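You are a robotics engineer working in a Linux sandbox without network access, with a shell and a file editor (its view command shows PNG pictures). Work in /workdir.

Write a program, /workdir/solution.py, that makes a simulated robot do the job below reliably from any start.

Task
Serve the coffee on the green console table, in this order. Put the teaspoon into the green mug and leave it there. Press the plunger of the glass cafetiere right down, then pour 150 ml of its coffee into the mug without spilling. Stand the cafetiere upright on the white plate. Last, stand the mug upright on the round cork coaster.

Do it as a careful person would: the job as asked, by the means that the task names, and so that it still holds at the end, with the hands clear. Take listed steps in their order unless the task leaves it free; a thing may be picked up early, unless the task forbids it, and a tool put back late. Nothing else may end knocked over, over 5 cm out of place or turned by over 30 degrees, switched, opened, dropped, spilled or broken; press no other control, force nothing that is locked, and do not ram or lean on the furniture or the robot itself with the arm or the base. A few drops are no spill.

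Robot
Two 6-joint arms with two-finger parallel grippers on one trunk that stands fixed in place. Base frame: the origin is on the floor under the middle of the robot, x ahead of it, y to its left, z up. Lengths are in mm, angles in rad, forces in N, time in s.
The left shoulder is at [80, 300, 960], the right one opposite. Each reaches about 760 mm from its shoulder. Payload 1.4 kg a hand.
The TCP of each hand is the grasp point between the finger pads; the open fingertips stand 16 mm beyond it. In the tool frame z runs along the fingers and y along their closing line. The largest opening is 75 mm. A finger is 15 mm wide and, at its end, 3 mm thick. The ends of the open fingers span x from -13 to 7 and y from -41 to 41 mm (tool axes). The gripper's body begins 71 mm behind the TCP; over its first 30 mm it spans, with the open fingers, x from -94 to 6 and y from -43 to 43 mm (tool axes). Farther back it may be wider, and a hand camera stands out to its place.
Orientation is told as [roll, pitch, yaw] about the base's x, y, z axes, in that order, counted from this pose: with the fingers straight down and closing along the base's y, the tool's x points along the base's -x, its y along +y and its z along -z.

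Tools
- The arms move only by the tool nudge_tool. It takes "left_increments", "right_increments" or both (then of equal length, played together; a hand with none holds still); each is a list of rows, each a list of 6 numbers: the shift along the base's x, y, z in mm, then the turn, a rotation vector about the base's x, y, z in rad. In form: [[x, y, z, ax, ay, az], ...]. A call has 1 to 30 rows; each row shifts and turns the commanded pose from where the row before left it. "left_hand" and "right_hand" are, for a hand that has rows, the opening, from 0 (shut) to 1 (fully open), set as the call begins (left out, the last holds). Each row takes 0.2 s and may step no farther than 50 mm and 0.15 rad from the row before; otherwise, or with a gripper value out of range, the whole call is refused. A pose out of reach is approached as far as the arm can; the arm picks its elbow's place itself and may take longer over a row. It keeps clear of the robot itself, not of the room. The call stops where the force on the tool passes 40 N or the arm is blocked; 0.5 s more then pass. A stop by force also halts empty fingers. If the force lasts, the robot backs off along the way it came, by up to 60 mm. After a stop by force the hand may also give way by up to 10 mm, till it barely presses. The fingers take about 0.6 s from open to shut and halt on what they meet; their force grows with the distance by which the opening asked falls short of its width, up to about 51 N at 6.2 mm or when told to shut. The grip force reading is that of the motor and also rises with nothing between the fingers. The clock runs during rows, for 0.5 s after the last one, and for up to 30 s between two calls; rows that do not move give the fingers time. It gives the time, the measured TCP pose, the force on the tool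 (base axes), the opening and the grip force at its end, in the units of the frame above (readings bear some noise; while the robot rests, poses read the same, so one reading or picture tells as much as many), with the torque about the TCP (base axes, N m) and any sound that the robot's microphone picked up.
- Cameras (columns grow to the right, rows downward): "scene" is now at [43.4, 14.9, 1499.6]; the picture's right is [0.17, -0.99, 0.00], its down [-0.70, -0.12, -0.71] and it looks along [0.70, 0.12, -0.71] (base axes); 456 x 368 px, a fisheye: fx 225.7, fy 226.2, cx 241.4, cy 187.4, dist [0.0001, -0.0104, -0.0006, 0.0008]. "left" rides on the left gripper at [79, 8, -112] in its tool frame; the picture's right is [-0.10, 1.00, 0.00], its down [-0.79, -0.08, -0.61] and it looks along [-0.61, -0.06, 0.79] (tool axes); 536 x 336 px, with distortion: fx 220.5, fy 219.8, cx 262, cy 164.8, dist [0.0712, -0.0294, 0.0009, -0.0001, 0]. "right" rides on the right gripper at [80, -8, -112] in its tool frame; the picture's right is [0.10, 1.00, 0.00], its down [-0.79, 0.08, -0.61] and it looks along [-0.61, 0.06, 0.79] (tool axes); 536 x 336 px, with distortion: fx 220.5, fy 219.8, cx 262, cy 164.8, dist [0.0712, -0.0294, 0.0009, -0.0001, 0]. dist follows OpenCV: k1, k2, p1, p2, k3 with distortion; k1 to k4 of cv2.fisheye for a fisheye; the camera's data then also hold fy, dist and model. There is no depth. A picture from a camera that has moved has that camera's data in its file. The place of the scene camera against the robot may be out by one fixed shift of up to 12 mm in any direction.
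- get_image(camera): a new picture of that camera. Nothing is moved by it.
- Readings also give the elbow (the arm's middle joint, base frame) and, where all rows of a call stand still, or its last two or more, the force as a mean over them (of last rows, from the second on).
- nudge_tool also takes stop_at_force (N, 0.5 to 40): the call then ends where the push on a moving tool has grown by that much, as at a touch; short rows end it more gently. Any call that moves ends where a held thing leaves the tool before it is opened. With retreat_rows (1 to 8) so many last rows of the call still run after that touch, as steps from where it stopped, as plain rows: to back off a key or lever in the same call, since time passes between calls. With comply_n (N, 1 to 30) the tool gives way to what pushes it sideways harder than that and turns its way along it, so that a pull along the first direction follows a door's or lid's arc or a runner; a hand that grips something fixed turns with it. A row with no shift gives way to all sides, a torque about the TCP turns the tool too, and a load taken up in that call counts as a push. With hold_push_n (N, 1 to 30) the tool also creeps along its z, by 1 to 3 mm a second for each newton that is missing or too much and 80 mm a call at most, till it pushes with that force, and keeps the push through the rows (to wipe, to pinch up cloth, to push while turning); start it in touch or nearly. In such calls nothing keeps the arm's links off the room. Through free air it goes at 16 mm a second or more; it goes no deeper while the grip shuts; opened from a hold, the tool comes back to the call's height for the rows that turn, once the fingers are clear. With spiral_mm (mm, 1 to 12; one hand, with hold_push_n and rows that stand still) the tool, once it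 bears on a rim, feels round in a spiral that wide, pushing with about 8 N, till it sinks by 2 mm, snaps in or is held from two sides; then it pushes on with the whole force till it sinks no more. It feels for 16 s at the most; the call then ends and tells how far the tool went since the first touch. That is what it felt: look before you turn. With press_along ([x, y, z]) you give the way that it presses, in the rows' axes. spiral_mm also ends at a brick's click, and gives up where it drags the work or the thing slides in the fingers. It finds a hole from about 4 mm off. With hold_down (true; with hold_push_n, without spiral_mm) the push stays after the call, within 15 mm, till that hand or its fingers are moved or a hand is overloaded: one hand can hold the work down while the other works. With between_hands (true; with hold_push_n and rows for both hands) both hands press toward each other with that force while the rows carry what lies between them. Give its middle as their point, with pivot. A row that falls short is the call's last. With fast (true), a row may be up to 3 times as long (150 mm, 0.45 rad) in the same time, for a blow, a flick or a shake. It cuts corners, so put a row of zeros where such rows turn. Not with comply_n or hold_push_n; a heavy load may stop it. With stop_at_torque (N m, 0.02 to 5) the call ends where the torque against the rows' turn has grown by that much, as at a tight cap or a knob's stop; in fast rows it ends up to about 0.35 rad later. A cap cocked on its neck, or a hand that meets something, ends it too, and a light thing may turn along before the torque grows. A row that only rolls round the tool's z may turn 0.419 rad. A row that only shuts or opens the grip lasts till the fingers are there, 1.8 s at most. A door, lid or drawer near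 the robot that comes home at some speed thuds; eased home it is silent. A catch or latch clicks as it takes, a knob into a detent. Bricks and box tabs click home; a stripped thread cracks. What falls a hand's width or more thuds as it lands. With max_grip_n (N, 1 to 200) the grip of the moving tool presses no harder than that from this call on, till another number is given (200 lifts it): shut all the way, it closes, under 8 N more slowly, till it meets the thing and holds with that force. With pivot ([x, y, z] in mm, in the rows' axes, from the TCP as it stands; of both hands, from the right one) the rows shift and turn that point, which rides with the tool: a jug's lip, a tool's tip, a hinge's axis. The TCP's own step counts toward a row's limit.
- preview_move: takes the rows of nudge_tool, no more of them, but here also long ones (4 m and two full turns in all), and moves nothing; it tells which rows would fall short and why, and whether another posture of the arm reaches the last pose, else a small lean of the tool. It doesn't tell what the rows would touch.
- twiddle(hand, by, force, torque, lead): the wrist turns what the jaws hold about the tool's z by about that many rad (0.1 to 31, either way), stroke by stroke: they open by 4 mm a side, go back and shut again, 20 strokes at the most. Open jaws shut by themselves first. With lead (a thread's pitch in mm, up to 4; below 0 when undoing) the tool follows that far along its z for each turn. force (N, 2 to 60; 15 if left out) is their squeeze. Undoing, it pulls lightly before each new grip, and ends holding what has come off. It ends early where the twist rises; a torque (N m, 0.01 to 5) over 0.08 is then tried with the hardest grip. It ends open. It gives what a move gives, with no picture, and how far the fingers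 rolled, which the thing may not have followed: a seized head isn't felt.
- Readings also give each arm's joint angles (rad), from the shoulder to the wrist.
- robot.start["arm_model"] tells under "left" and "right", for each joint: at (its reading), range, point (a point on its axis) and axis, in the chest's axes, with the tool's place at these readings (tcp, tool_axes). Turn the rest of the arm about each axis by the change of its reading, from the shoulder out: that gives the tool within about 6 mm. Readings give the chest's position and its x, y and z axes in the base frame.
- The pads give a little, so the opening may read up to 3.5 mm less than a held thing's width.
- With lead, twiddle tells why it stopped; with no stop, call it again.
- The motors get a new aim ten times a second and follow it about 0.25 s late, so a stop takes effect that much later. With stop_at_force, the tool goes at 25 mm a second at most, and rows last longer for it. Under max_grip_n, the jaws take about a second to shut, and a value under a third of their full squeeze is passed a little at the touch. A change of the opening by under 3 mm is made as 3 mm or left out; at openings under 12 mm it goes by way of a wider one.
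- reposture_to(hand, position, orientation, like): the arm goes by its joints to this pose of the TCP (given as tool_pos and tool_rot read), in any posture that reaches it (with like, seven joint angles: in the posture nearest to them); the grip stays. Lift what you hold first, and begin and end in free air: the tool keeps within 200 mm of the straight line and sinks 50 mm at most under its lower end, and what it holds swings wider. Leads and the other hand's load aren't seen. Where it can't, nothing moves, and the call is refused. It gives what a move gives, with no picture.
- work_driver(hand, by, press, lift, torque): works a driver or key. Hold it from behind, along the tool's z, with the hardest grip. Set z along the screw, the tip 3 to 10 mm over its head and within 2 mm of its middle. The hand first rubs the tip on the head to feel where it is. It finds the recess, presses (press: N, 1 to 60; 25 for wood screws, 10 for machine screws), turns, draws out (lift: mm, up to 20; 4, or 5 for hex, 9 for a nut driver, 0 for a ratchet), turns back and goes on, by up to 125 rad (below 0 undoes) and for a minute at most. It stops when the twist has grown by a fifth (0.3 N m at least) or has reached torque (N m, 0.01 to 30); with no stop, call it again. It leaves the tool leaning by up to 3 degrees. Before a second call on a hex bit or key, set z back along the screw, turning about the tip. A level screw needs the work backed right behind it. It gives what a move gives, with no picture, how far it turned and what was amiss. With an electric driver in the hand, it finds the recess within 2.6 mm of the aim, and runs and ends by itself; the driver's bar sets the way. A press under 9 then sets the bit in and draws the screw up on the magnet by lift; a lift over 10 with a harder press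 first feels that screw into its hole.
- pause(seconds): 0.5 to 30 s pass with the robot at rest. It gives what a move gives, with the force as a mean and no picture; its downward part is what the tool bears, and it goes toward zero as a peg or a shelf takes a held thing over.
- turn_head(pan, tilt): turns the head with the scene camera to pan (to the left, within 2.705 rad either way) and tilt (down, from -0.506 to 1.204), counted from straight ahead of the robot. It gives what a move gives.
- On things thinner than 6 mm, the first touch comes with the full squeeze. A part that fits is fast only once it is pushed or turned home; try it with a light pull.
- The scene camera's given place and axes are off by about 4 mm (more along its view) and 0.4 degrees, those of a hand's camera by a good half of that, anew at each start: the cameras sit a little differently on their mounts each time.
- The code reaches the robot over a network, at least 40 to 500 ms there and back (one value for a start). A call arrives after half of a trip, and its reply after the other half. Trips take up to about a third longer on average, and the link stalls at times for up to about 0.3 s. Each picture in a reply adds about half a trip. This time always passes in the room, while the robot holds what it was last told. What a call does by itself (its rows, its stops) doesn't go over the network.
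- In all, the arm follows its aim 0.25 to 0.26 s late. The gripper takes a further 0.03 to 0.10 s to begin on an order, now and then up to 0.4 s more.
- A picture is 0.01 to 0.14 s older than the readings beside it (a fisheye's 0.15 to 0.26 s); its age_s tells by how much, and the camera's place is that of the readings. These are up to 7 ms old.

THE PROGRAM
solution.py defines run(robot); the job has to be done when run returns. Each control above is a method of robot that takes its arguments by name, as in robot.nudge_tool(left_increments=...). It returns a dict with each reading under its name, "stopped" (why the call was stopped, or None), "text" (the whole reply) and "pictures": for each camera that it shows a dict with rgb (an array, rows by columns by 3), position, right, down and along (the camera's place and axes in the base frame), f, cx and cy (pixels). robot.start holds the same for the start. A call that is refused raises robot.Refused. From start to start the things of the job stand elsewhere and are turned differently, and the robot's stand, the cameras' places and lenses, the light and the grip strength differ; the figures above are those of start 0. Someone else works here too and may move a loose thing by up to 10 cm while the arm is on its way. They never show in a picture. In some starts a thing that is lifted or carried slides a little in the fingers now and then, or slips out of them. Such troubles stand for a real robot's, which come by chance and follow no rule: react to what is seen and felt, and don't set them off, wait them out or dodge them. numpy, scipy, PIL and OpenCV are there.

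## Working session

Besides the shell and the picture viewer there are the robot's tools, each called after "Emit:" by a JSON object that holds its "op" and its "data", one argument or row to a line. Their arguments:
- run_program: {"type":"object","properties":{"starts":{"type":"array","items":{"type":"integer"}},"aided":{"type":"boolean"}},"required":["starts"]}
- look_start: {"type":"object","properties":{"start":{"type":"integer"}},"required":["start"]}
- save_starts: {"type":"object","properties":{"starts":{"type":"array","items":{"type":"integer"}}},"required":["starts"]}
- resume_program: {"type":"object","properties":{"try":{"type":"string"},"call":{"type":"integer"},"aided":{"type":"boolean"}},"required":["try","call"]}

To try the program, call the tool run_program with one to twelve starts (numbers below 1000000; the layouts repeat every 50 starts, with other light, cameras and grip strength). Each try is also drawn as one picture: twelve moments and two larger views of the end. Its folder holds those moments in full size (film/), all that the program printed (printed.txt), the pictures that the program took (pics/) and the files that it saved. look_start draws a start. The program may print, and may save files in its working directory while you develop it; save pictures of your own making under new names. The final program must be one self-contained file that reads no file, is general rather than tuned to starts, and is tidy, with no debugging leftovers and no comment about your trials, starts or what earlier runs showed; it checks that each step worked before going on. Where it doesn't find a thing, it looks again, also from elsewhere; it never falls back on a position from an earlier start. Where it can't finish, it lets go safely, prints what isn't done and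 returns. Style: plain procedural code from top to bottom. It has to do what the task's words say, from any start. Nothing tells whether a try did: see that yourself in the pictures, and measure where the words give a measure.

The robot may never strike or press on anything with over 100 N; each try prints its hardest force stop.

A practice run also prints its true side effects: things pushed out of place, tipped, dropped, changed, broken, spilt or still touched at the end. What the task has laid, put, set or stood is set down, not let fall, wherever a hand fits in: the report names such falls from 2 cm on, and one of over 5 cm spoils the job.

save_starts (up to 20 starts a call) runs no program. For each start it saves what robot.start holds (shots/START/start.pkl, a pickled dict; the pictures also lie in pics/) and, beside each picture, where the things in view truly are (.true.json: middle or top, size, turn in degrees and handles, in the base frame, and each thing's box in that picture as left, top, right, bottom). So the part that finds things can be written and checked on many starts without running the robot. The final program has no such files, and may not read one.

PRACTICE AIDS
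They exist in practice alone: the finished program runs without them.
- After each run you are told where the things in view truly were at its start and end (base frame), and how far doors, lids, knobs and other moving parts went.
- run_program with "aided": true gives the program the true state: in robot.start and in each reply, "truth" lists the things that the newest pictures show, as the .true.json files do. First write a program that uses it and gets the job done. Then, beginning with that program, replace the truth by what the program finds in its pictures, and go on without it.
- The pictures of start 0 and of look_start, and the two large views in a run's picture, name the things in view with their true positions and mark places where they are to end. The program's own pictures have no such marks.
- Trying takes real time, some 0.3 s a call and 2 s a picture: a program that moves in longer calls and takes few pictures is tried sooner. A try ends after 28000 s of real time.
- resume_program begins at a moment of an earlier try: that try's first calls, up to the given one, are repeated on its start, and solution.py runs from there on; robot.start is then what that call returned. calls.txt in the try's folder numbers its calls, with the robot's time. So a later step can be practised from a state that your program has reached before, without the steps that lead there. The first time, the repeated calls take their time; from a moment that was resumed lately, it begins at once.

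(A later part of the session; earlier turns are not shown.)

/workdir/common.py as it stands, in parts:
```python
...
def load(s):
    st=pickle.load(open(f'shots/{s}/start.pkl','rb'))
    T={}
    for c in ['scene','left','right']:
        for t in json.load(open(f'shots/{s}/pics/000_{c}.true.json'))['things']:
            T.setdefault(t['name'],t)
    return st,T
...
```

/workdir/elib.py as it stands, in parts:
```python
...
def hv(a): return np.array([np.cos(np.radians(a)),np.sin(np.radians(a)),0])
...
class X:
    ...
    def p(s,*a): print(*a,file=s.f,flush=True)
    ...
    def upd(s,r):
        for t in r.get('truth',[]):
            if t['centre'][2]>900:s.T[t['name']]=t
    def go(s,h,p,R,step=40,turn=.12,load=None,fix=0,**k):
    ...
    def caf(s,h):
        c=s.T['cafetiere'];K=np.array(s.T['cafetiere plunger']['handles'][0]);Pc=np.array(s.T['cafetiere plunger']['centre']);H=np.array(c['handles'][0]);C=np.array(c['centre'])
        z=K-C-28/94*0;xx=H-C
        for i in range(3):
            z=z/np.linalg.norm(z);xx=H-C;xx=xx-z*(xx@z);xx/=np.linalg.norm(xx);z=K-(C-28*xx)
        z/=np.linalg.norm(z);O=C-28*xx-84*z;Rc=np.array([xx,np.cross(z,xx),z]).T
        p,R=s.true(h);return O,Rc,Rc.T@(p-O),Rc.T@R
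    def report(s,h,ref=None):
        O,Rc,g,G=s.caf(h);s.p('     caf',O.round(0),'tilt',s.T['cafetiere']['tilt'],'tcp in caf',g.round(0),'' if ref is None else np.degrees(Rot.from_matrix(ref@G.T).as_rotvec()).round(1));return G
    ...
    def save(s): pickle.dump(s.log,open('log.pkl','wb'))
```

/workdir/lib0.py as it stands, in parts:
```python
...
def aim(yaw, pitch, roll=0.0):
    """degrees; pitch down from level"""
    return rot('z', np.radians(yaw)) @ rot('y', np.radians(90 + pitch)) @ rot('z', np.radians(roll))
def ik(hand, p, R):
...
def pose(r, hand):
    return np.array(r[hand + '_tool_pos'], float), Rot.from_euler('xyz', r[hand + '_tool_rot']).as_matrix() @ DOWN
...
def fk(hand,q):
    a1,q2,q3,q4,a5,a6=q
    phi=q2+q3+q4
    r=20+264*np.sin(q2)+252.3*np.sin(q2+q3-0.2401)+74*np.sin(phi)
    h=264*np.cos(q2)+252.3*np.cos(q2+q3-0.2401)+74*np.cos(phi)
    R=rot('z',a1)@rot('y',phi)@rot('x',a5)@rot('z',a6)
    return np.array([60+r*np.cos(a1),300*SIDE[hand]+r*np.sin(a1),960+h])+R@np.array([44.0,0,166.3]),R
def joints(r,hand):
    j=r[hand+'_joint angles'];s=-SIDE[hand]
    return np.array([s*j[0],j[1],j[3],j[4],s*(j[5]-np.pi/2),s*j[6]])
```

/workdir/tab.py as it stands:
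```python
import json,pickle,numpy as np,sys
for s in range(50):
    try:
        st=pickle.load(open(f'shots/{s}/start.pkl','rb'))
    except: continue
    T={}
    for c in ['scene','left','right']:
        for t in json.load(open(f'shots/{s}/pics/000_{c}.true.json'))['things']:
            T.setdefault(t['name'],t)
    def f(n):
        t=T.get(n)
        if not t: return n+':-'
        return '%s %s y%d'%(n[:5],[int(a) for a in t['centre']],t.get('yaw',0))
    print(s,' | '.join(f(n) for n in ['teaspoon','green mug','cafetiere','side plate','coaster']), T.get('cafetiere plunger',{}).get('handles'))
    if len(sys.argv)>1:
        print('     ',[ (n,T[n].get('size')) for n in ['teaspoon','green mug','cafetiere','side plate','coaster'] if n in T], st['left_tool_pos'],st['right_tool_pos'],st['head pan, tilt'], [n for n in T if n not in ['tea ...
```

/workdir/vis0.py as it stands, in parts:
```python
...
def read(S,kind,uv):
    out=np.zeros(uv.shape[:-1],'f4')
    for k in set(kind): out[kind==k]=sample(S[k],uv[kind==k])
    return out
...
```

```bash
cd /workdir; cat common.py mont.py; cat shots/0/pics/000_scene.true.json 2>/dev/null | head -c 3500; ls shots/0 shots/0/pics; python tab.py | head -60
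```

```text
import json,pickle,numpy as np,cv2
def load(s):
    st=pickle.load(open(f'shots/{s}/start.pkl','rb'))
    T={}
    for c in ['scene','left','right']:
        for t in json.load(open(f'shots/{s}/pics/000_{c}.true.json'))['things']:
            T.setdefault(t['name'],t)
    return st,T
def project(cam,P):
    P=np.atleast_2d(np.asarray(P,float))-np.asarray(cam['position'])
    x=P@np.asarray(cam['right']);y=P@np.asarray(cam['down']);z=P@np.asarray(cam['along'])
    k=cam['dist']
    if cam['model']=='fisheye':
        r=np.hypot(x,y)+1e-9;th=np.arctan2(r,z);t2=th*th
        s=th*(1+t2*(k[0]+t2*(k[1]+t2*(k[2]+t2*k[3]))))/r
        u,v=x*s,y*s
    else:
        z=np.maximum(z,1e-3);x=x/z;y=y/z;r2=x*x+y*y
        s=1+r2*(k[0]+r2*(k[1]+r2*k[4]))
        u=x*s+2*k[2]*x*y+k[3]*(r2+2*x*x);v=y*s+k[2]*(r2+2*y*y)+2*k[3]*x*y
    return np.stack([cam['cx']+cam['f']*u,cam['cy']+cam['fy']*v],-1)
def topview(cam,z=912,x=(300,850),y=(-700,550),res=2):
    X,Y=np.meshgrid(np.arange(x[1],x[0],-res),np.arange(y[1],y[0],-res),indexing='ij')
    uv=project(cam,np.stack([X.ravel(),Y.ravel(),X.ravel()*0+z],1)).astype('f4')
    return cv2.remap(cam['rgb'],uv[:,0].reshape(X.shape),uv[:,1].reshape(X.shape),cv2.INTER_CUBIC)
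def pic(path):
    c=json.load(open(path[:-4]+'.json'));c={k:(np.array(v) if isinstance(v,list) else v) for k,v in c.items()}
    c['rgb']=cv2.imread(path)[:,:,::-1].copy();return c
def planeview(cam,O,U,V,ur,vr,res=0.5,grid=20,gain=1):
    a,b=np.meshgrid(np.arange(ur[0],ur[1],res),np.arange(vr[1],vr[0],-res))
    uv=project(cam,np.array(O)+a.reshape(-1,1)*U+b.reshape(-1,1)*V).astype('f4')
    im=cv2.remap(cam['rgb'],uv[:,0].reshape(a.shape),uv[:,1].reshape(a.shape),cv2.INTER_CUBIC)[:,:,::-1]
    im=(255*(im/255.)**(1/gain)).astype('u1').copy()
    if grid:
      for u in range(int(np.ceil(ur[0]/grid))*grid,ur[1],grid):
        x=int((u-ur[0])/res);cv2.putText(im,str(u),(x-10,12),0,0.35,(0,255,255),1)
        for v in range(int(np.ceil(vr[0]/grid))*grid,vr[1],grid):
            y=int((vr[1]-v)/res);cv2.circle(im,(x,y),1,(0,255,0),-1);cv2.putText(im,str(v),(0,y+4),0,0.35,(0,255,255),1)
    return im
import sys,cv2,numpy as np,glob
# mont.py out scale cols files...
out,sc,cols=sys.argv[1],float(sys.argv[2]),int(sys.argv[3])
ims=[]
for f in sys.argv[4:]:
    im=cv2.imread(f); im=cv2.resize(im,None,fx=sc,fy=sc,interpolation=cv2.INTER_CUBIC if sc>1 else cv2.INTER_AREA)
    cv2.putText(im,f.split('/')[-1][:-4],(4,16),0,0.5,(0,255,255),1); ims.append(im)
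H=max(i.shape[0] for i in ims);W=max(i.shape[1] for i in ims)
ims=[np.pad(i,((0,H-i.shape[0]),(0,W-i.shape[1]),(0,0))) for i in ims]
while len(ims)%cols: ims.append(ims[0]*0)
cv2.imwrite(out,np.vstack([np.hstack(ims[i:i+cols]) for i in range(0,len(ims),cols)]))
{"time_s": 0.0, "things": [{"name": "teaspoon", "centre": [416.0, 47.0, 919.0], "size": [140.0, 29.0, 14.0], "yaw": 84.0, "tilt": 0, "foot_top_z": [912.0, 926.0], "handles": [[414.0, 28.0, 919.0]], "box": [231, 226, 275, 242]}, {"name": "green mug", "centre": [620.0, 174.0, 962.0], "size": [127.0, 86.0, 100.0], "yaw": -12.0, "tilt": 0, "foot_top_z": [912.0, 1012.0], "handles": [[674.0, 163.0, 972.0]], "box": [209, 159, 235, 195]}, {"name": "cafetiere plunger", "centre": [584.0, -28.0, 1115.0], "handles": [[584.0, -28.0, 1239.0]], "moves": "slides", "axis": [0.0, 0.0, -1.0], "now": 0.2, "shut_open": [0.0, 118.0], "box": [270, 108, 299, 173]}, {"name": "cafetiere", "centre": [586.0, -56.0, 996.0], "size": [149.0, 92.0, 167.0], "yaw": -86.0, "tilt": 0, "foot_top_z": [912.0, 1079.0], "handles": [[591.0, -122.0, 1000.0]], "box": [266, 163, 314, 208]}, {"name": "side plate", "centre": [484.0, -310.0, 922.0], "size": [200.0, 197.0, 20.0], "yaw": -84.0, "tilt": 0, "foot_top_z": [912.0, 932.0], "box": [331, 202, 386, 255]}, {"name": "coaster", "centre": [450.0, 291.0, 915.0], "size": [100.0, 100.0, 6.0], "yaw": -129.0, "tilt": 0, "foot_top_z": [912.0, 918.0], "box": [168, 204, 196, 225]}, {"name": "right console drawer", "centre": [547.0, -457.0, 808.0], "handles": [[415.0, -457.0, 851.0]], "moves": "slides", "axis": [-1.0, 0.0, 0.0], "now": 0.0, "shut_open": [0.0, 270.0], "box": [345, 245, 421, 278]}, {"name": "left console drawer", "centre": [547.0, 176.0, 808.0], "handles": [[415.0, 197.0, 851.0]], "moves": "slides", "axis":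 [-1.0, 0.0, 0.0], "now": 0.0, "shut_open": [0.0, 270.0], "box": [174, 235, 258, 257]}, {"name": "middle console drawer", "centre": [547.0, -140.0, 808.0], "handles": [[415.0, -140.0, 851.0]], "moves": "slides", "axis": [-1.0, 0.0, 0.0], "now": 0.0, "shut_open": [0.0, 270.0], "box": [261, 242, 351, 271]}, {"name": "blender dial", "centre": [641.0, -568.0, 986.0], "handles": [[641.0, -568.0, 986.0]], "moves": "turns", "axis": [1.0, 0.0, 0.0], "pivot": [654.0, -568.0, 986.0], "now": 0.0, "shut_open": [0.0, 90.0], "box": [407, 185, 416, 195]}, {"name": "colander", "centre": [590.0, 195.0, 604.0], "size": [345.0, 265.0, 159.0], "yaw": -145.0, "tilt": 0, "foot_top_z": [525.0, 684.0]}, {"name": "mixing bowl", "centre": [590.0, 195.0, 578.0], "size": [260.0, 253.0, 116.0], "yaw": -180.0, "tilt": 0, "foot_top_z": [520.0, 636.0], "box": [206, 255, 231, 261]}]}shots/0:
pics
start.pkl

shots/0/pics:
000_left.json
000_left.png
000_left.true.json
000_right.json
000_right.png
000_right.true.json
000_scene.json
000_scene.png
000_scene.true.json
0 teasp [416, 47, 919] y84 | green [620, 174, 962] y-12 | cafet [586, -56, 996] y-86 | side  [484, -310, 922] y-84 | coast [450, 291, 915] y-129 [[584.0, -28.0, 1239.0]]
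1 teasp [443, 44, 919] y-87 | green [586, 8, 962] y-5 | cafet [552, -136, 996] y-19 | side  [488, -342, 922] y-163 | coast [537, 172, 915] y107 [[526.0, -127.0, 1239.0]]
2 teasp [491, -104, 919] y48 | green [565, 100, 962] y-109 | cafet [640, -85, 996] y67 | side  [534, -325, 922] y-169 | coast [633, 302, 915] y63 [[629.0, -110.0, 1239.0]]
3 teasp [465, 107, 919] y92 | green [620, 68, 962] y-135 | cafet [605, -98, 996] y-16 | side  [560, -300, 922] y-180 | coast [616, 339, 915] y-7 [[578.0, -90.0, 1239.0]]
4 teasp [462, 20, 919] y-97 | green [573, 134, 962] y-97 | cafet [578, -17, 996] y-5 | side  [560, -200, 922] y-180 | coast [592, 299, 915] y-95 [[550.0, -14.0, 1239.0]]
5 teasp [468, 55, 919] y102 | green [652, 164, 962] y11 | cafet [592, -34, 996] y12 | side  [533, -320, 922] y110 | coast [594, 305, 915] y-52 [[565.0, -40.0, 1239.0]]
6 teasp [417, 50, 919] y104 | green [565, 65, 962] y-6 | cafet [554, -84, 996] y-47 | side  [510, -289, 922] y-175 | coast [578, 225, 915] y16 [[535.0, -64.0, 1239.0]]
7 teasp [504, 94, 919] y-117 | green [657, 105, 962] y-15 | cafet [541, -61, 996] y-15 | side  [532, -294, 922] y95 | coast [666, 297, 915] y86 [[514.0, -54.0, 1239.0]]
8 teasp [432, 249, 919] y102 | green [597, 184, 962] y-21 | cafet [553, 28, 996] y88 | side  [490, -263, 922] y79 | coast [460, 424, 915] y-33 [[552.0, 0.0, 1239.0]]
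9 teasp [422, 114, 919] y75 | green [613, 165, 962] y-93 | cafet [609, -86, 996] y-82 | side  [504, -344, 922] y1 | coast [569, 314, 915] y24 [[605.0, -59.0, 1239.0]]
10 teasp [395, 107, 919] y-180 | green [545, 106, 962] y63 | cafet [406, -57, 996] y-173 | side  [415, -339, 922] y-90 | coast [426, 343, 915] y-6 [[434.0, -54.0, 1239.0]]
11 teasp [434, 69, 919] y-62 | green [609, 84, 962] y-16 | cafet [583, -104, 996] y-131 | side  [492, -344, 922] y12 | coast [450, 291, 915] y-9 [[601.0, -83.0, 1239.0]]
12 teasp [422, -15, 919] y-87 | green [540, 64, 962] y115 | cafet [556, -111, 996] y-4 | side  [510, -300, 922] y-180 | coast [526, 326, 915] y-69 [[528.0, -109.0, 1239.0]]
13 teasp [438, 13, 919] y-57 | green [618, 124, 962] y-175 | cafet [588, -159, 996] y-127 | side  [481, -380, 922] y-170 | coast [507, 291, 915] y-60 [[605.0, -137.0, 1239.0]]
14 teasp [480, 30, 919] y-90 | green [595, 57, 962] y154 | cafet [643, -98, 996] y172 | side  [549, -342, 922] y-177 | coast [603, 272, 915] y-27 [[670.0, -102.0, 1239.0]]
15 teasp [414, 142, 919] y-81 | green [546, 78, 962] y94 | cafet [591, -66, 996] y-164 | side  [465, -255, 922] y89 | coast [599, 255, 915] y-176 [[618.0, -58.0, 1239.0]]
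16 teasp [476, 57, 919] y-93 | green [612, 97, 962] y-111 | cafet [555, -103, 996] y-11 | side  [536, -376, 922] y94 | coast [553, 246, 915] y-99 [[528.0, -98.0, 1239.0]]
17 teasp [468, 68, 919] y83 | green [619, 97, 962] y148 | cafet [561, -74, 996] y-170 | side  [554, -293, 922] y82 | coast [533, 296, 915] y51 [[588.0, -69.0, 1239.0]]
18 teasp [430, 80, 919] y-90 | green [517, 129, 962] y73 | cafet [590, -53, 996] y27 | side  [470, -277, 922] y-88 | coast [515, 285, 915] y172 [[565.0, -66.0, 1239.0]]
19 teasp [468, 17, 919] y-85 | green [579, 86, 962] y-172 | cafet [623, -87, 996] y-44 | side  [539, -324, 922] y-113 | coast [497, 289, 915] y-130 [[603.0, -68.0, 1239.0]]
20 teasp [459, 59, 919] y-96 | green [640, 141, 962] y53 | cafet [544, -35, 996] y93 | side  [539, -238, 922] y-178 | coast [522, 289, 915] y-173 [[546.0, -63.0, 1239.0]]
21 teasp [491, 168, 919] y87 | green [576, 114, 962] y-97 | cafet [657, -17, 996] y0 | side  [542, -344, 922] y-99 | coast [520, 378, 915] y175 [[629.0, -17.0, 1239.0]]
22 teasp [430, 80, 919] y-90 | green [638, 123, 962] y81 | cafet [564, -85, 996] y6 | side  [502, -282, 922] y-99 | coast [469, 385, 915] y-95 [[536.0, -88.0, 1239.0]]
23 teasp [501, 162, 919] y84 | green [671, 191, 962] y8 | cafet [620, 21, 996] y-53 | side  [550, -305, 922] y169 | coast [507, 414, 915] y-31 [[603.0, 43.0, 1239.0]]
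24 teasp [494, 4, 919] y79 | green [640, 75, 962] y-99 | cafet [638, -71, 996] y0 | side  [531, -318, 922] y-77 | coast [636, 333, 915] y18 [[610.0, -71.0, 1239.0]]
25 teasp [485, -8, 919] y61 | green [662, 74, 962] y3 | cafet [640, -70, 996] y-76 | side  [565, -312, 922] y1 | coast [602, 264, 915] y-161 [[633.0, -43.0, 1239.0]]
26 teasp [431, 72, 919] y-77 | green [568, 173, 962] y50 | cafet [570, -18, 996] y-30 | side  [501, -345, 922] y94 | coast [547, 360, 915] y-22 [[546.0, -4.0, 1239.0]]
27 teasp [380, 216, 919] y-109 | green [522, 137, 962] y-48 | cafet [470, -28, 996] y-90 | side  [442, -253, 922] y-92 | coast [521, 341, 915] y-173 [[470.0, 0.0, 1239.0]]
28 teasp [418, 149, 919] y81 | green [537, 46, 962] y46 | cafet [579, -121, 996] y-18 | side  [496, -393, 922] y-169 | coast [576, 256, 915] y-44 [[553.0, -112.0, 1239.0]]
29 teasp [480, 130, 919] y-90 | green [584, 138, 962] y-139 | cafet [570, -28, 996] y-90 | side  [530, -221, 922] y3 | coast [625, 387, 915] y-121 [[570.0, 0.0, 1239.0]]
30 teasp [474, 138, 919] y114 | green [629, 141, 962] y97 | cafet [504, -61, 996] y12 | side  [543, -263, 922] y74 | coast [484, 311, 915] y-179 [[477.0, -67.0, 1239.0]]
31 teasp [493, 129, 919] y-91 | green [609, 107, 962] y-168 | cafet [504, -78, 996] y-173 | side  [546, -275, 922] y7 | coast [628, 390, 915] y-4 [[532.0, -75.0, 1239.0]]
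32 teasp [459, 6, 919] y-95 | green [625, 56, 962] y-64 | cafet [588, -109, 996] y89 | side  [551, -359, 922] y-177 | coast [622, 245, 915] y-39 [[587.0, -137.0, 1239.0]]
33 teasp [422, 90, 919] y-79 | green [549, 45, 962] y-143 | cafet [548, -156, 996] y-127 | side  [501, -371, 922] y-169 | coast [490, 329, 915] y-120 [[565.0, -134.0, 1239.0]]
34 teasp [465, 106, 919] y-97 | green [573, 152, 962] y-171 | cafet [632, -3, 996] y17 | side  [542, -269, 922] y175 | coast [559, 365, 915] y78 [[605.0, -11.0, 1239.0]]
35 teasp [450, 109, 919] y68 | green [602, 139, 962] y-78 | cafet [517, -67, 996] y-7 | side  [482, -289, 922] y11 | coast [439, 289, 915] y165 [[489.0, -64.0, 1239.0]]
36 teasp [409, 81, 919] y84 | green [539, 129, 962] y-97 | cafet [538, -42, 996] y107 | side  [492, -326, 922] y15 | coast [559, 371, 915] y-130 [[546.0, -68.0, 1239.0]]
37 teasp [435, 230, 919] y68 | green [562, 143, 962] y125 | cafet [520, -28, 996] y-90 | side  [482, -262, 922] y-99 | coast [596, 361, 915] y156 [[520.0, 0.0, 1239.0]]
38 teasp [465, 92, 919] y-85 | green [580, 110, 962] y-74 | cafet [633, -32, 996] y-4 | side  [534, -335, 922] y-108 | coast [631, 319, 915] y-171 [[605.0, -30.0, 1239.0]]
39 teasp [423, 153, 919] y86 | green [612, 109, 962] y2 | cafet [558, -34, 996] y28 | side  [480, -312, 922] y162 | coast [554, 355, 915] y6 [[534.0, -47.0, 1239.0]]
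40 teasp [456, 200, 919] y-96 | green [570, 220, 962] y0 | cafet [598, 81, 996] y-141 | side  [510, -150, 922] y-180 | coast [627, 350, 915] y-16 [[620.0, 98.0, 1239.0]]
41 teasp [460, 43, 919] y-10 | green [633, 134, 962] y83 | cafet [609, -58, 996] y97 | side  [490, -283, 922] y6 | coast [494, 322, 915] y145 [[612.0, -86.0, 1239.0]]
42 teasp [431, 143, 919] y-98 | green [612, 90, 962] y-120 | cafet [531, -100, 996] y164 | side  [468, -285, 922] y-86 | coast [585, 346, 915] y21 [[558.0, -107.0, 1239.0]]
43 teasp [599, 56, 919] y13 | green [539, 183, 962] y81 | cafet [512, -116, 996] y-134 | side  [528, -365, 922] y-92 | coast [706, 266, 915] y167 [[531.0, -96.0, 1239.0]]
44 teasp [542, 177, 919] y17 | green [685, 141, 962] y-87 | cafet [570, -28, 996] y-90 | side  [531, -302, 922] y-75 | coast [533, 299, 915] y56 [[570.0, 0.0, 1239.0]]
45 teasp [475, 111, 919] y74 | green [657, 144, 962] y67 | cafet [629, -52, 996] y-156 | side  [560, -250, 922] y-180 | coast [628, 392, 915] y125 [[654.0, -41.0, 1239.0]]
46 teasp [446, 179, 919] y158 | green [596, 146, 962] y-113 | cafet [594, -62, 996] y117 | side  [492, -299, 922] y17 | coast [559, 372, 915] y94 [[607.0, -87.0, 1239.0]]
47 teasp [417, 62, 919] y-100 | green [586, 173, 962] y93 | cafet [564, -29, 996] y-156 | side  [465, -284, 922] y-2 | coast [591, 315, 915] y17 [[589.0, -18.0, 1239.0]]
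48 teasp [416, 18, 919] y75 | green [545, 39, 962] y-6 | cafet [588, -114, 996] y-6 | side  [483, -319, 922] y-12 | coast [622, 274, 915] y-168 [[560.0, -111.0, 1239.0]]
49 teasp [429, 38, 919] y91 | green [626, 104, 962] y-178 | cafet [566, -43, 996] y116 | side  [472, -259, 922] y175 | coast [478, 352, 915] y-44 [[578.0, -68.0, 1239.0]]
```

View /workdir/start0/pics/000_scene.png

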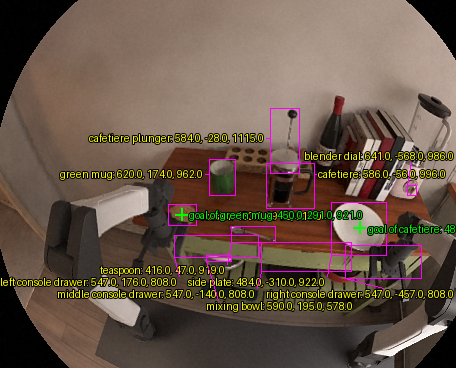

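```bash
cd /workdir; ls runs; ls runs/009_start0; cut -c1-220 runs/009_start0/log.txt | head -60; head -c 1500 runs/009_start0/calls.txt
```

```text
002_start1
005_start0
006_start0
007_start11
008_start0
008_start11
008_start22
009_start0
010_start0
calls.txt
film
film.png
log.pkl
log.txt
pics
printed.txt
solution.py
r 1.2 [ 284. -375.  991.] err [-0.5  0.2 -4.6] [-0.2  0.4 -0.4]  F [-1.8, 1.1, -4.4] gap 75.0 
r 3.0 [ 399. -199. 1065.] err [-1.2  0.7  4.7] [ 0.  -0.3  0.2]  F [0.4, -1.0, 3.1] gap 75.0 
r 4.4 [ 526. -132.  998.] err [-3.6 -2.3 -0.9] [-0.   0.5  0.3]  F [-7.5, -4.2, -1.8] gap 40.9 
r 5.2 [ 530. -130.  997.] err [-0.5 -0.2 -2. ] [-0.3  0.1  0.1]  F [-2.7, -2.4, -0.8] gap 40.9 
r 6.5 [ 568. -124.  980.] err [-1.6  2.1  0.2] [ 0.  -0.2 -0.4]  F [-5.3, -2.1, -0.4] gap 40.9 
r 7.7 [ 599. -123.  982.] err [-0.7  1.7  3. ] [ 0.2 -0.8 -0.4]  F [-8.5, -2.9, -1.7] gap 40.9 
r 8.5 [ 600. -123.  980.] err [0.1 1.4 0.5] [0.3 0.1 0. ]  F [-6.9, -2.6, -0.5] gap 40.9 
     caf [586. -29. 912.] tilt 0 tcp in caf [95.  1. 68.] 
r 9.5 [ 601. -122.  980.] err [1.5 2.6 0.5] [ 0.7  0.2 -0.1]  F [-5.0, -2.0, 0.1] gap 12.8 
r 10.3 [ 601. -121.  980.] err [1.4 2.9 0.4] [ 0.7  0.2 -0. ]  F [-4.6, -1.8, -0.1] gap 12.8 
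     caf [585. -29. 912.] tilt 0 tcp in caf [93.  1. 68.] 
r 12.7 [ 602. -121.  984.] err [2.5 3.3 4.7] [1.  0.  0.2]  F [-2.8, -0.9, -6.2] gap 12.8 
     caf [585. -31. 913.] tilt 1 tcp in caf [93.  2. 70.] [-0.4 -1.2 -0.1]
r 14.5 [ 587. -132. 1005.] err [-13.1  -7.6 -34.4] [-4.   6.7  0.4]  F [-7.2, -3.4, -13.1] gap 12.8 
r 15.3 [ 598. -129. 1021.] err [ -1.6  -4.3 -18.4] [-2.2  2.6  0. ]  F [-4.9, -1.5, -14.7] gap 12.8 
     caf [581. -44. 940.] tilt 6 tcp in caf [93. -0. 73.] [-0.3 -2.8 -1. ]
r 17.8 [ 597. -125. 1073.] err [-2.4 -1.1  1.5] [-0.1  0.7  1.1]  F [-14.7, -8.3, -17.2] gap 12.8 
     caf [590. -77. 964.] tilt 28 tcp in caf [95. -0. 73.] [ 0.6 -2.7 -3.1]
r 20.2 [ 599. -123. 1108.] err [-1.1  0.9  4.1] [1.2 0.4 1.3]  F [-11.8, -9.4, -14.3] gap 12.8 
     caf [ 598. -126.  982.] tilt 52 tcp in caf [97. -2. 81.] [-0.9 -2.2 -4.4]
r 25.2 [ 589. -134. 1011.] err [-11.2  -9.5 -28.3] [-5.4  6.   0.5] stopped in row 18 (right hand): the arm was blocked; the commanded pose is now the measured one F [-0.8, -1.2, -0.5] gap 12.8 
     caf [571. -50. 920.] tilt 9 tcp in caf [94. -2. 82.] [-0.2 -0.5 -3.8]
r 27.2 [ 606. -124.  995.] err [ 6.5  0.2 10.6] [-0.9  0.2  0.5]  F [-2.8, -3.1, 4.6] gap 12.8 
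     caf [594. -36. 913.] tilt 2 tcp in caf [91. -1. 79.] [-0.  -0.5 -1.2]
r 30.1 [ 634. -126.  992.] err [34.  -1.7 12.2] [ 1.1 -3.2 -3.1] stopped in row 9 (right hand): the arm was blocked; the commanded pose is now the measured one F [-0.2, -0.8, -0.9] gap 12.8 
     caf [604. -41. 912.] tilt 1 tcp in caf [90. -1. 79.] [-4.6 -0.  12.3]
r 31.1 [ 634. -131.  991.] err [34.4 -6.4 11.7] [ 1.  -3.1 -3.8]  F [2.2, -0.9, 0.4] gap 41.5 
r 32.7 [ 564. -131. 1001.] err [34.2 -1.5  2.1] [-0.2 -1.4 -2.5]  F [7.5, 3.6, 0.3] gap 41.7 
     caf [607. -40. 912.] tilt 0 tcp in caf [ 67. -75.  89.] 
r 33.9 [ 608. -159. 1020.] err [28.  -1.8  6.4] [ 1.  -1.3 -3.1]  F [-9.1, -1.9, -1.7] gap 41.7 
r 34.7 [ 584. -158. 1003.] err [ 3.4 -1.  -9.8] [0.3 0.4 0. ]  F [8.3, 2.3, 0.6] gap 41.7 
r 36.0 [ 617. -143.  996.] err [-0.2 -1.   2.3] [ 0.3 -0.5  0.4]  F [-9.4, -2.0, -0.8] gap 41.7 
r 37.4 [ 648. -131. 1002.] err [ 3.5 -1.1  8.4] [ 0.2 -1.1  0.4]  F [-8.7, -2.9, -2.2] gap 41.7 
r 38.2 [ 648. -130. 1001.] err [ 3.1 -0.6  7.4] [ 0.2 -1.   0.1]  F [1.5, -0.4, 2.8] gap 41.7 
     caf [607. -40. 912.] tilt 0 tcp in caf [99.  2. 89.] 
r 39.6 [ 646. -126. 1000.] err [1.1 3.3 6.5] [ 0.5 -0.6  0.8]  F [-0.9, -1.2, 2.1] gap 13.0 
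r 40.4 [ 646. -126. 1000.] err [1.1 3.3 6.5] [ 0.5 -0.6  0.8]  F [-1.5, -0.9, 2.9] gap 13.0 
     caf [607. -40. 912.] tilt 0 tcp in caf [94.  1. 88.] 
r 42.8 [ 646. -125. 1003.] err [1.1 4.4 9.6] [ 0.8 -0.6  0.6]  F [-6.8, -1.5, -7.6] gap 12.8 
     caf [608. -41. 912.] tilt 1 tcp in caf [93.  1. 90.] [-0.4 -0.9 -0.3]
r 45.0 [ 652. -123. 1084.] err [ 7.7  7.1 30.6] [ 1.8 -4.1  0.3] stopped in row 6 (right hand): the held thing left the tool; the commanded pose is now the measured one F [-4.4, -0.7, -1.6] gap 0.0 
r 45.8 [ 648. -129. 1061.] err [3.  1.  7.8] [ 0.5 -1.2  0.2]  F [2.0, 0.6, 3.6] gap 0.0 
     caf [612. -49. 912.] tilt 0 tcp in caf [ 81. -31. 149.] [-0.6  0.5 21.7]
r 48.3 [ 651. -135. 1075.] err [  6.2  -5.6 -10.9] [ 0.1 -0.5 -0.8]  F [-4.7, -0.7, -3.0] gap 0.0 
     caf [612. -49. 912.] tilt 0 tcp in caf [ 88. -33. 163.] [ 5.2 25.1 22.6]
r 50.7 [ 652. -138. 1110.] err [ 6.9 -7.8 -8.7] [-0.5 -1.9 -0.7]  F [9.1, 3.0, 3.1] gap 0.0 
     caf [612. -49. 912.] tilt 0 tcp in caf [ 90. -35. 198.] [ 9.3 51.1 22.2]
r 55.3 [ 645. -129. 1061.] err [0.3 0.8 7.5] [-0.3 -1.1 -0.1]  F [5.9, 1.6, 3.3] gap 0.0 
     caf [612. -49. 912.] tilt 0 tcp in caf [ 79. -33. 149.] [-0.1  1.1 22. ]
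r 57.3 [ 645. -129. 1007.] err [0.2 0.9 8.2] [-0.1 -0.8 -0. ]  F [1.1, 0.4, 2.9] gap 0.0 
     caf [612. -49. 912.] tilt 0 tcp in caf [ 79. -33.  95.] [ 0.1  0.7 21.9]
r 59.8 [ 676. -130.  985.] err [31.2 -0.3 -7.9] [-0.1  0.1 -2.5]  F [-7.5, -2.4, -1.6] gap 0.0 
     caf [615. -53. 912.] tilt 0 tcp in caf [ 95. -24.  73.] [ 0.7 -0.2 31.8]
r 61.0 [ 676. -132.  985.] err [31.5 -2.1 -8.4] [-0.3  0.1 -2.8]  F [-1.4, 0.3, 1.7] gap 41.4 
r 62.6 [ 612. -157.  987.] err [ 31.5  -0.1 -25.8] [-0.9  2.3 -3.1]  F [5.7, 2.5, 0.0] gap 41.4 
     caf [615. -52. 912.] tilt 0 tcp in caf [ 62. -85.  75.] 
BAD [ 0.041  1.144  0.247  1.116 -0.917 -0.908]
BAD [ 0.03   1.16   0.247  1.26  -0.976 -1.096]
BAD [ 0.023  1.178  0.247  1.428 -1.015 -1.308]
BAD [ 0.02   1.198  0.247  1.608 -1.03  -1.535]
1 1.2 s nudge_tool
2 3.0 s nudge_tool
3 4.4 s nudge_tool
4 5.2 s nudge_tool
5 5.2 s get_image
6 6.5 s nudge_tool
7 7.7 s nudge_tool
8 8.5 s nudge_tool
9 9.5 s nudge_tool
10 10.3 s nudge_tool
11 10.3 s get_image
12 12.7 s nudge_tool
13 14.5 s nudge_tool
14 15.3 s nudge_tool
15 15.4 s get_image
16 17.8 s nudge_tool
17 20.2 s nudge_tool
18 20.3 s get_image
19 20.4 s get_image
20 25.2 s nudge_tool
21 27.2 s nudge_tool
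22 30.1 s nudge_tool
23 31.1 s nudge_tool
24 32.7 s nudge_tool
25 33.9 s nudge_tool
26 34.7 s nudge_tool
27 34.8 s get_image
28 36.0 s nudge_tool
29 37.4 s nudge_tool
30 38.2 s nudge_tool
31 39.6 s nudge_tool
32 40.4 s nudge_tool
33 40.5 s get_image
34 42.8 s nudge_tool
35 45.0 s nudge_tool
36 45.8 s nudge_tool
37 45.9 s get_image
38 48.3 s nudge_tool
39 50.7 s nudge_tool
40 50.8 s get_image
41 51.0 s get_image
42 55.3 s nudge_tool
43 57.3 s nudge_tool
44 59.8 s nudge_tool
45 61.0 s nudge_tool
46 62.6 s nudge_tool
47 64.6 s nudge_tool
48 65.9 s nudge_tool
49 66.0 s get_image
50 67.2 s nudge_tool
51 68.6 s nudge_tool
52 69.8 s nudge_tool
53 70.8 s nudge_tool
54 71.6 s nudge_tool
55 71.7 s get_image
56 73.9 s nudge_tool
57 75.7 s nudge_tool
58 76.7 s nudge_tool
59 76.8 s get_image
60 77.7 s nudge_tool
61 78.5 s nudge_tool
62 78.5 s get_image
63 78.7 s get_image
64 83.0 s nudge_tool
65 84.9 s nudge_tool
66 87.0 s nudge_tool
67 88.0 s nudge_tool
68 89.6 s nudge_tool
69 90.6 s nudge_tool
70 92.5 s nudge_tool
71 92.5 s get_image
72 93.8 s nudge_tool
73 95.0 s nudge_tool
7
```

```bash
cd /workdir; cat > e1.py <<'EOF'
def run(robot):
    x=X(robot,0);go=x.go;h='right'
    go(h,x.des[h][0]+[-10,0,110],aim(0,75))
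    def st(r,c,tag):
        m=pose(r,h);x.upd(r);x.p(tag,r['time'],'lag',(c[0]-m[0]).round(0),np.degrees(Rot.from_matrix(c[1]@m[1].T).magnitude()).round(1),np.degrees(ik(h,*c)[0]-joints(r,h)).round(1),r[h+'_force'],x.T['cafetiere plunger']['now'],x.T['cafetiere']['tilt'],(r['stopped'] or '')[:70])
    K=np.array(x.T['cafetiere plunger']['handles'][0]);R=aim(28,5)
    go(h,[380,-200,1230],aim(28,20),right_hand=.7)
    go(h,K-60*R[:,2],R,fix=1);go(h,K+5*R[:,2],R,fix=1)
    go(h,K+5*R[:,2],R,right_hand=0);go(h,K+5*R[:,2],R)
    go(h,K+5*R[:,2]-118*Z,R,step=10,load=(-6,np.zeros(3)))
    st(x.r,x.cmd[h],'down')
    for i in range(16):
        go(h,K+5*R[:,2]-118*Z,R,load=(-7-i,np.zeros(3)));st(x.r,x.cmd[h],'W%d'%(7+i))
        if x.r['stopped']:break
    x.save()
EOF
cat lib0.py elib.py e1.py > solution.py
```

```text
(no output)
```

Emit:
{"op": "run_program", "data": {
  "starts": [0],
  "aided": true
}}

```text
start 0: the program ran to its end; ended at 16 s after 10 calls; force stops 0; side effects: cafetiere plunger is still touched; picture: runs/011_start0/film.png
truly, at the start (base frame, mm): teaspoon middle [416.0, 47.0, 919.0], turned 84.0 degrees; green mug middle [620.0, 174.0, 962.0], turned -12.0 degrees; cafetiere plunger middle [584.0, -28.0, 1115.0], slid to 0.2 (shut 0.0, open 118.0); cafetiere middle [586.0, -56.0, 996.0], turned -86.0 degrees; side plate middle [484.0, -310.0, 922.0], turned -84.0 degrees; coaster middle [450.0, 291.0, 915.0], turned -129.0 degrees; right console drawer middle [547.0, -457.0, 808.0], slid to 0.0 (shut 0.0, open 270.0); left console drawer middle [547.0, 176.0, 808.0], slid to 0.0 (shut 0.0, open 270.0); middle console drawer middle [547.0, -140.0, 808.0], slid to 0.0 (shut 0.0, open 270.0); blender dial middle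 [641.0, -568.0, 986.0], turned to 0.0 degrees (shut 0.0, open 90.0); colander middle [590.0, 195.0, 604.0], turned -145.0 degrees; mixing bowl middle [590.0, 195.0, 578.0], turned -180.0 degrees
truly, at the end (base frame, mm): teaspoon middle [416.0, 47.0, 919.0], turned 84.0 degrees; green mug middle [620.0, 174.0, 962.0], turned -12.0 degrees; cafetiere plunger middle [584.0, -28.0, 999.0], slid to 117.1 (shut 0.0, open 118.0); cafetiere middle [586.0, -56.0, 996.0], turned -86.0 degrees; side plate middle [484.0, -310.0, 922.0], turned -84.0 degrees; coaster middle [450.0, 291.0, 915.0], turned -129.0 degrees; cafetiere lid middle [584.0, -28.0, 1094.0], turned -86.0 degrees; egg rack middle [762.0, 25.0, 933.0], turned -180.0 degrees; wine bottle middle [785.0, -205.0, 1072.0], turned -130.0 degrees; left console drawer middle [547.0, 176.0, 808.0], slid to 0.0 (shut 0.0, open 270.0); wine cap middle [785.0, -205.0, 1222.0], turned -130.0 degrees; recipe notebook middle [757.0, -272.0, 1014.0], turned -180.0 degrees; cream cookbook middle [738.0, -299.0, 1039.0], turned -180.0 degrees; middle console drawer middle [547.0, -140.0, 808.0], slid to 0.0 (shut 0.0, open 270.0); white cookbook middle [737.0, -326.0, 1041.0], turned -180.0 degrees; red cookbook middle [734.0, -360.0, 1051.0], turned -180.0 degrees
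truly, parts that move: cafetiere plunger slides from 0 (shut) to 118 (open) mm: 0.2 at the start, 0.2 to 118 on the way, 117.1 at the end; right console drawer slides from 0 (shut) to 270 (open) mm: 0 at the start, 0 to 0 on the way, 0 at the end; left console drawer slides from 0 (shut) to 270 (open) mm: 0 at the start, 0 to 0 on the way, 0 at the end; middle console drawer slides from 0 (shut) to 270 (open) mm: 0 at the start, 0 to 0 on the way, 0 at the end; blender dial turns from 0 (shut) to 90 (open) degrees: 0 at the start, 0 to 0 on the way, 0 at the end
```

```bash
cd /workdir; cut -c1-240 runs/011_start0/log.txt
```

```text
r 1.2 [ 284. -375.  991.] err [-0.5  0.2 -4.6] [-0.2  0.4 -0.4]  F [-1.8, 1.1, -4.4] gap 75.0 
r 3.7 [ 378. -201. 1224.] err [-1.7 -0.7 -5.8] [-0.3  0.7 -0.1]  F [-2.1, -1.4, -5.6] gap 52.9 
r 5.5 [ 529.  -60. 1243.] err [-2.6 -3.6 -1.6] [-0.3  0.2  0.3]  F [-4.8, -2.6, -3.2] gap 52.9 
r 6.3 [ 531.  -54. 1245.] err [0.3 2.3 0.9] [-0.  -0.   0.2]  F [-3.2, -2.7, -4.0] gap 52.9 
r 7.3 [ 589.  -23. 1241.] err [1.1 2.4 2.2] [ 0.2 -0.5  0.1]  F [-8.6, -5.5, -8.4] gap 52.9 
r 8.1 [ 589.  -25. 1241.] err [1.  0.6 2.6] [ 0.2 -0.3 -0.2]  F [-2.0, -0.2, -1.0] gap 52.9 
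r 9.2 [ 590.  -26. 1242.] err [ 1.6 -0.2  3.1] [ 0.4 -0.3 -0.6]  F [1.7, 0.6, 1.5] gap 23.6 
r 10.0 [ 590.  -26. 1242.] err [ 1.6 -0.2  3.1] [ 0.4 -0.3 -0.6]  F [1.1, 0.0, 0.9] gap 23.6 
r 13.2 [ 591.  -24. 1119.] err [ 2.7  1.5 -1.1] [ 0.5  0.1 -0.6]  F [-2.8, -1.9, 4.0] gap 23.6 
down 13.2 lag [-13.  -6. -75.] 13.1 [ 0.   2.1  2.3  8.5 -0.2 -0.3] [-2.8, -1.9, 4.0] 118.0 0 
r 15.9 [ 593.  -26. 1124.] err [ 4.3 -0.6  3.9] [ 1.1 -0.8 -1. ] stopped in row 8 (right hand): the arm was blocked; the commanded pose is now the measured one F [-1.1, -1.1, -0.8] gap 23.6 
W7 15.9 lag [-17.  -6. -91.] 16.1 [ 0.3  2.7  2.6 10.7 -0.3 -0.4] [-1.1, -1.1, -0.8] 117.1 0 stopped in row 8 (right hand): the arm was blocked; the commanded pose
```

```bash
cd /workdir; cat > t.py <<'EOF'
exec(open('lib0.py').read())
import pickle
for run,rg in(('009_start0',range(9,18)),('011_start0',range(6,10))):
  L=pickle.load(open(f'runs/{run}/log.pkl','rb'))
  for i in rg:
    h,qc,q,F,T,l,t=L[i];a,b=fk(h,qc),fk(h,q)
    print(t,(a[0]-b[0]).round(0),np.linalg.norm(a[0]-b[0]).round(0),np.degrees(Rot.from_matrix(a[1]@b[1].T).magnitude()).round(1),np.degrees(qc-q).round(1),F,l[0])
EOF
python t.py; cut -c1-150 runs/010_start0/log.txt | grep -v '^r ' | tail -12
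```

```text
12.7 [16.  6. 50.] 53.0 8.8 [-0.1 -2.  -2.  -4.6  0.1  0.7] [-2.8, -0.9, -6.2] 7
14.5 [27. 15. 89.] 94.0 17.1 [-0.1 -3.5 -3.8 -8.8 -1.   2.7] [-7.2, -3.4, -13.1] 7
15.3 [ 21.  16. 112.] 115.0 20.5 [  0.1  -5.   -3.8 -10.3  -1.4   3.7] [-4.9, -1.5, -14.7] 7
17.8 [15.  9. 83.] 85.0 17.7 [ 0.2 -2.9 -3.9 -9.3  1.   2.8] [-14.7, -8.3, -17.2] 7
20.2 [ 5.  1. 70.] 70.0 15.7 [ 0.1 -2.6 -3.4 -8.9  2.3  0.9] [-11.8, -9.4, -14.3] 7
25.2 [ 30.  22. 122.] 127.0 25.1 [ -0.2  -5.4  -3.  -14.6  -2.2   5.3] [-0.8, -1.2, -0.5] 7
27.2 [19. 14. 83.] 86.0 17.7 [  0.1  -4.6   0.5 -12.2  -0.7   3.7] [-2.8, -3.1, 4.6] 7
30.1 [-34.   1. -12.] 36.0 4.6 [ 0.9 -5.4  8.7 -0.2 -2.  -1. ] [-0.2, -0.8, -0.9] 0
31.1 [-34.   6. -12.] 37.0 5.0 [ 1.2 -5.3  8.4 -0.2 -2.3 -1.1] [2.2, -0.9, 0.4] 0
9.2 [-1.  2. -5.] 5.0 0.7 [ 0.2 -0.   0.5  0.1 -0.1 -0. ] [1.7, 0.6, 1.5] 0
10.0 [-1.  2. -5.] 5.0 0.7 [ 0.2 -0.   0.5  0.1 -0.1 -0. ] [1.1, 0.0, 0.9] 0
13.2 [-13.  -6. -74.] 76.0 13.0 [ 0.   2.1  2.3  8.5 -0.2 -0.3] [-2.8, -1.9, 4.0] -6
15.9 [-18.  -6. -91.] 93.0 16.1 [ 0.3  2.7  2.6 10.7 -0.3 -0.4] [-1.1, -1.1, -0.8] -7
c0 5.6 lag [ -1.  -0. -12.] 0.9 [-0.   1.2  1.1 -1.5  0.  -0.6] [0.3, -1.1, 6.8] 
c1 6.5 lag [ -1.  -0. -21.] 1.4 [ 0.2  2.3  1.5 -2.4  0.5 -0.6] [-2.6, -2.7, 11.1] 
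c2 7.5 lag [ -1.  -0. -31.] 2.1 [ 0.3  3.6  1.8 -3.3  0.8 -0.7] [-6.5, -4.0, 15.5] 
c3 8.5 lag [ -1.  -0. -40.] 3.0 [ 0.6  4.9  2.2 -4.3  1.4 -0.7] [-9.9, -6.8, 18.9] 
c4 9.5 lag [ -1.   0. -47.] 3.4 [ 0.8  5.8  2.3 -5.1  1.9 -0.8] [-13.0, -9.3, 23.0] 
c5 10.5 lag [ -2.  -0. -55.] 4.3 [ 1.   6.9  2.4 -5.4  2.5 -1.1] [-17.5, -10.2, 24.8] 
c6 11.6 lag [ -3.  -1. -71.] 5.9 [ 1.4  9.   3.  -6.8  3.4 -1.5] [-0.3, -0.8, 1.1] stopped in row 2 (right hand): the force on the tool passed its lim
one45 18.1 lag [-1.  0. -2.] 4.5 [ 1.3  1.5 -3.9  6.   3.2 -1. ] [-2.5, -2.8, 2.1] stopped in row 14 (right hand): the force on the tool passed its li
fast45 22.9 lag [-6. -1. -1.] 5.7 [ 1.3  1.2 -4.6  8.5  3.  -0.9] [-0.9, -0.9, 0.8] stopped in row 6 (right hand): the force on the tool passed its li
one60 30.6 lag [ 5.  1. -4.] 3.1 [ 0.4  3.7 -5.2  4.6  1.  -0.4] [0.5, -0.1, 3.7] stopped in row 17 (right hand): the force on the tool passed its lim
```

```bash
cd /workdir; sed -n '/^def run/,$p' runs/009_start0/solution.py | head -40
```

```text
def run(robot):
    x=X(robot,0);go=x.go;h='right'
    go(h,x.des[h][0]+[-10,0,110],aim(0,75))
    go(h,[400,-200,1060],aim(10,35))
    for off,pitch,d,zt in[(90,30,20,55),(90,25,12,70),(55,30,20,55),(90,40,14,55)]:
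        O,Rc,_,_=x.caf(h);hd=np.degrees(np.arctan2(Rc[1,0],Rc[0,0]));yaw=hd+180-off
        R=aim(yaw,pitch);tip=O+97*hv(hd)+d*hv(yaw)+zt*Z;G=tip-R@[5,0,16]
        go(h,G-70*hv(yaw)+20*Z,R,right_hand=.55,fix=1);x.look(h)
        go(h,G-30*hv(yaw),R,15);go(h,G,R,10,fix=1);x.report(h)
        go(h,G,R,right_hand=0);go(h,G,R);ref=x.report(h);x.look(h)
        com=R.T@(O+70*Z+8*hv(hd)-G)
        go(h,G,R,load=(7,com));x.report(h,ref)
        go(h,G+60*Z,R,10,fix=1);x.report(h,ref);x.look(h)
        ax=np.cross(hv(hd),Z)
        for t in(25,50,0):
            Q=Rot.from_rotvec(ax*np.radians(t)).as_matrix()
            go(h,G+(60+t*1.3)*Z,Q@R,10,.05);x.report(h,ref)
            if t==50: x.look(h);x.look('scene')
        go(h,G+5*Z,R,8);x.report(h,ref)
        x.lead[h]=np.zeros(6)
        go(h,G,R,load=(0,com));x.report(h,ref)
        go(h,G,R,right_hand=.55);go(h,G-70*hv(yaw)+20*Z,R,15);x.report(h)
    x.save()
```

```bash
cd /workdir; cat > e1.py <<'EOF'
def run(robot):
    x=X(robot,0);go=x.go;h='right'
    go(h,x.des[h][0]+[-10,0,110],aim(0,75))
    go(h,[400,-200,1060],aim(10,35))
    def st(r,tag):
        c=x.cmd[h];m=pose(r,h);x.upd(r);x.r=r;x.p(tag,r['time'],'lag',(c[0]-m[0]).round(0),np.degrees(Rot.from_matrix(c[1]@m[1].T).magnitude()).round(1),np.degrees(ik(h,*c)[0]-joints(r,h)).round(1),r[h+'_force'],(r['stopped'] or '')[:70]);x.report(h,ref)
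        return r['stopped']
    off,pitch,d,zt=90,30,22,55
    O,Rc,_,_=x.caf(h);hd=np.degrees(np.arctan2(Rc[1,0],Rc[0,0]));yaw=hd+180-off
    R=aim(yaw,pitch);tip=O+97*hv(hd)+d*hv(yaw)+zt*Z;G=tip-R@[5,0,16]
    go(h,G-70*hv(yaw)+20*Z,R,right_hand=.55,fix=1)
    go(h,G-30*hv(yaw),R,15);go(h,G,R,10,fix=1);x.report(h)
    go(h,G,R,right_hand=0);go(h,G,R);ref=x.report(h)
    com=R.T@(O+70*Z+8*hv(hd)-G)
    go(h,G,R,load=(7,com));x.report(h,ref)
    go(h,G+90*Z,R,10);st(x.r,'lift')
    for i in range(3): st(robot.pause(seconds=.5),'pause')
    for n,dz in[(1,0),(3,0),(10,0),(1,3),(10,1),(1,-3),(10,-3),(10,-2),(10,3)]:
        r=robot.nudge_tool(right_increments=[[0,0,dz,0,0,0]]*n);x.cmd[h]=(x.cmd[h][0]+n*dz*Z,x.cmd[h][1])
        if st(r,'%dx%d'%(n,dz)):break
    x.save()
EOF
cat lib0.py elib.py e1.py > solution.py
```

```text
(no output)
```

Emit:
{"op": "run_program", "data": {
  "starts": [0],
  "aided": true
}}

```text
start 0: the program ran to its end; ended at 30 s after 21 calls; force stops 0; side effects: cafetiere is still touched; picture: runs/012_start0/film.png
truly, at the start (base frame, mm): teaspoon middle [416.0, 47.0, 919.0], turned 84.0 degrees; green mug middle [620.0, 174.0, 962.0], turned -12.0 degrees; cafetiere plunger middle [584.0, -28.0, 1115.0], slid to 0.2 (shut 0.0, open 118.0); cafetiere middle [586.0, -56.0, 996.0], turned -86.0 degrees; side plate middle [484.0, -310.0, 922.0], turned -84.0 degrees; coaster middle [450.0, 291.0, 915.0], turned -129.0 degrees; right console drawer middle [547.0, -457.0, 808.0], slid to 0.0 (shut 0.0, open 270.0); left console drawer middle [547.0, 176.0, 808.0], slid to 0.0 (shut 0.0, open 270.0); middle console drawer middle [547.0, -140.0, 808.0], slid to 0.0 (shut 0.0, open 270.0); blender dial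 middle [641.0, -568.0, 986.0], turned to 0.0 degrees (shut 0.0, open 90.0); colander middle [590.0, 195.0, 604.0], turned -145.0 degrees; mixing bowl middle [590.0, 195.0, 578.0], turned -180.0 degrees
truly, at the end (base frame, mm): teaspoon middle [416.0, 47.0, 919.0], turned 84.0 degrees; green mug middle [620.0, 174.0, 962.0], turned -12.0 degrees; cafetiere plunger middle [589.0, -30.0, 1120.0], slid to 2.9 (shut 0.0, open 118.0); cafetiere middle [578.0, -70.0, 1007.0], turned -80.0 degrees; side plate middle [484.0, -310.0, 922.0], turned -84.0 degrees; coaster middle [450.0, 291.0, 915.0], turned -129.0 degrees; cafetiere lid middle [587.0, -32.0, 1101.0], turned -80.0 degrees; egg middle [735.0, -58.0, 968.0], turned 180.0 degrees; middle console drawer middle [547.0, -140.0, 808.0], slid to 0.0 (shut 0.0, open 270.0); egg middle [735.0, -3.0, 968.0], turned 180.0 degrees; egg middle [789.0, -113.0, 968.0], turned -180.0 degrees; wine bottle middle [785.0, -205.0, 1072.0], turned -130.0 degrees; recipe notebook middle [757.0, -272.0, 1014.0], turned -180.0 degrees; egg middle [789.0, -58.0, 968.0], turned -180.0 degrees; cream cookbook middle [738.0, -299.0, 1039.0], turned -180.0 degrees; white cookbook middle [737.0, -326.0, 1041.0], turned -180.0 degrees
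truly, parts that move: cafetiere plunger slides from 0 (shut) to 118 (open) mm: 0.2 at the start, 0.2 to 2.9 on the way, 2.9 at the end; right console drawer slides from 0 (shut) to 270 (open) mm: 0 at the start, 0 to 0 on the way, 0 at the end; left console drawer slides from 0 (shut) to 270 (open) mm: 0 at the start, 0 to 0 on the way, 0 at the end; middle console drawer slides from 0 (shut) to 270 (open) mm: 0 at the start, 0 to 0 on the way, 0 at the end; blender dial turns from 0 (shut) to 90 (open) degrees: 0 at the start, 0 to 0 on the way, 0 at the end
```

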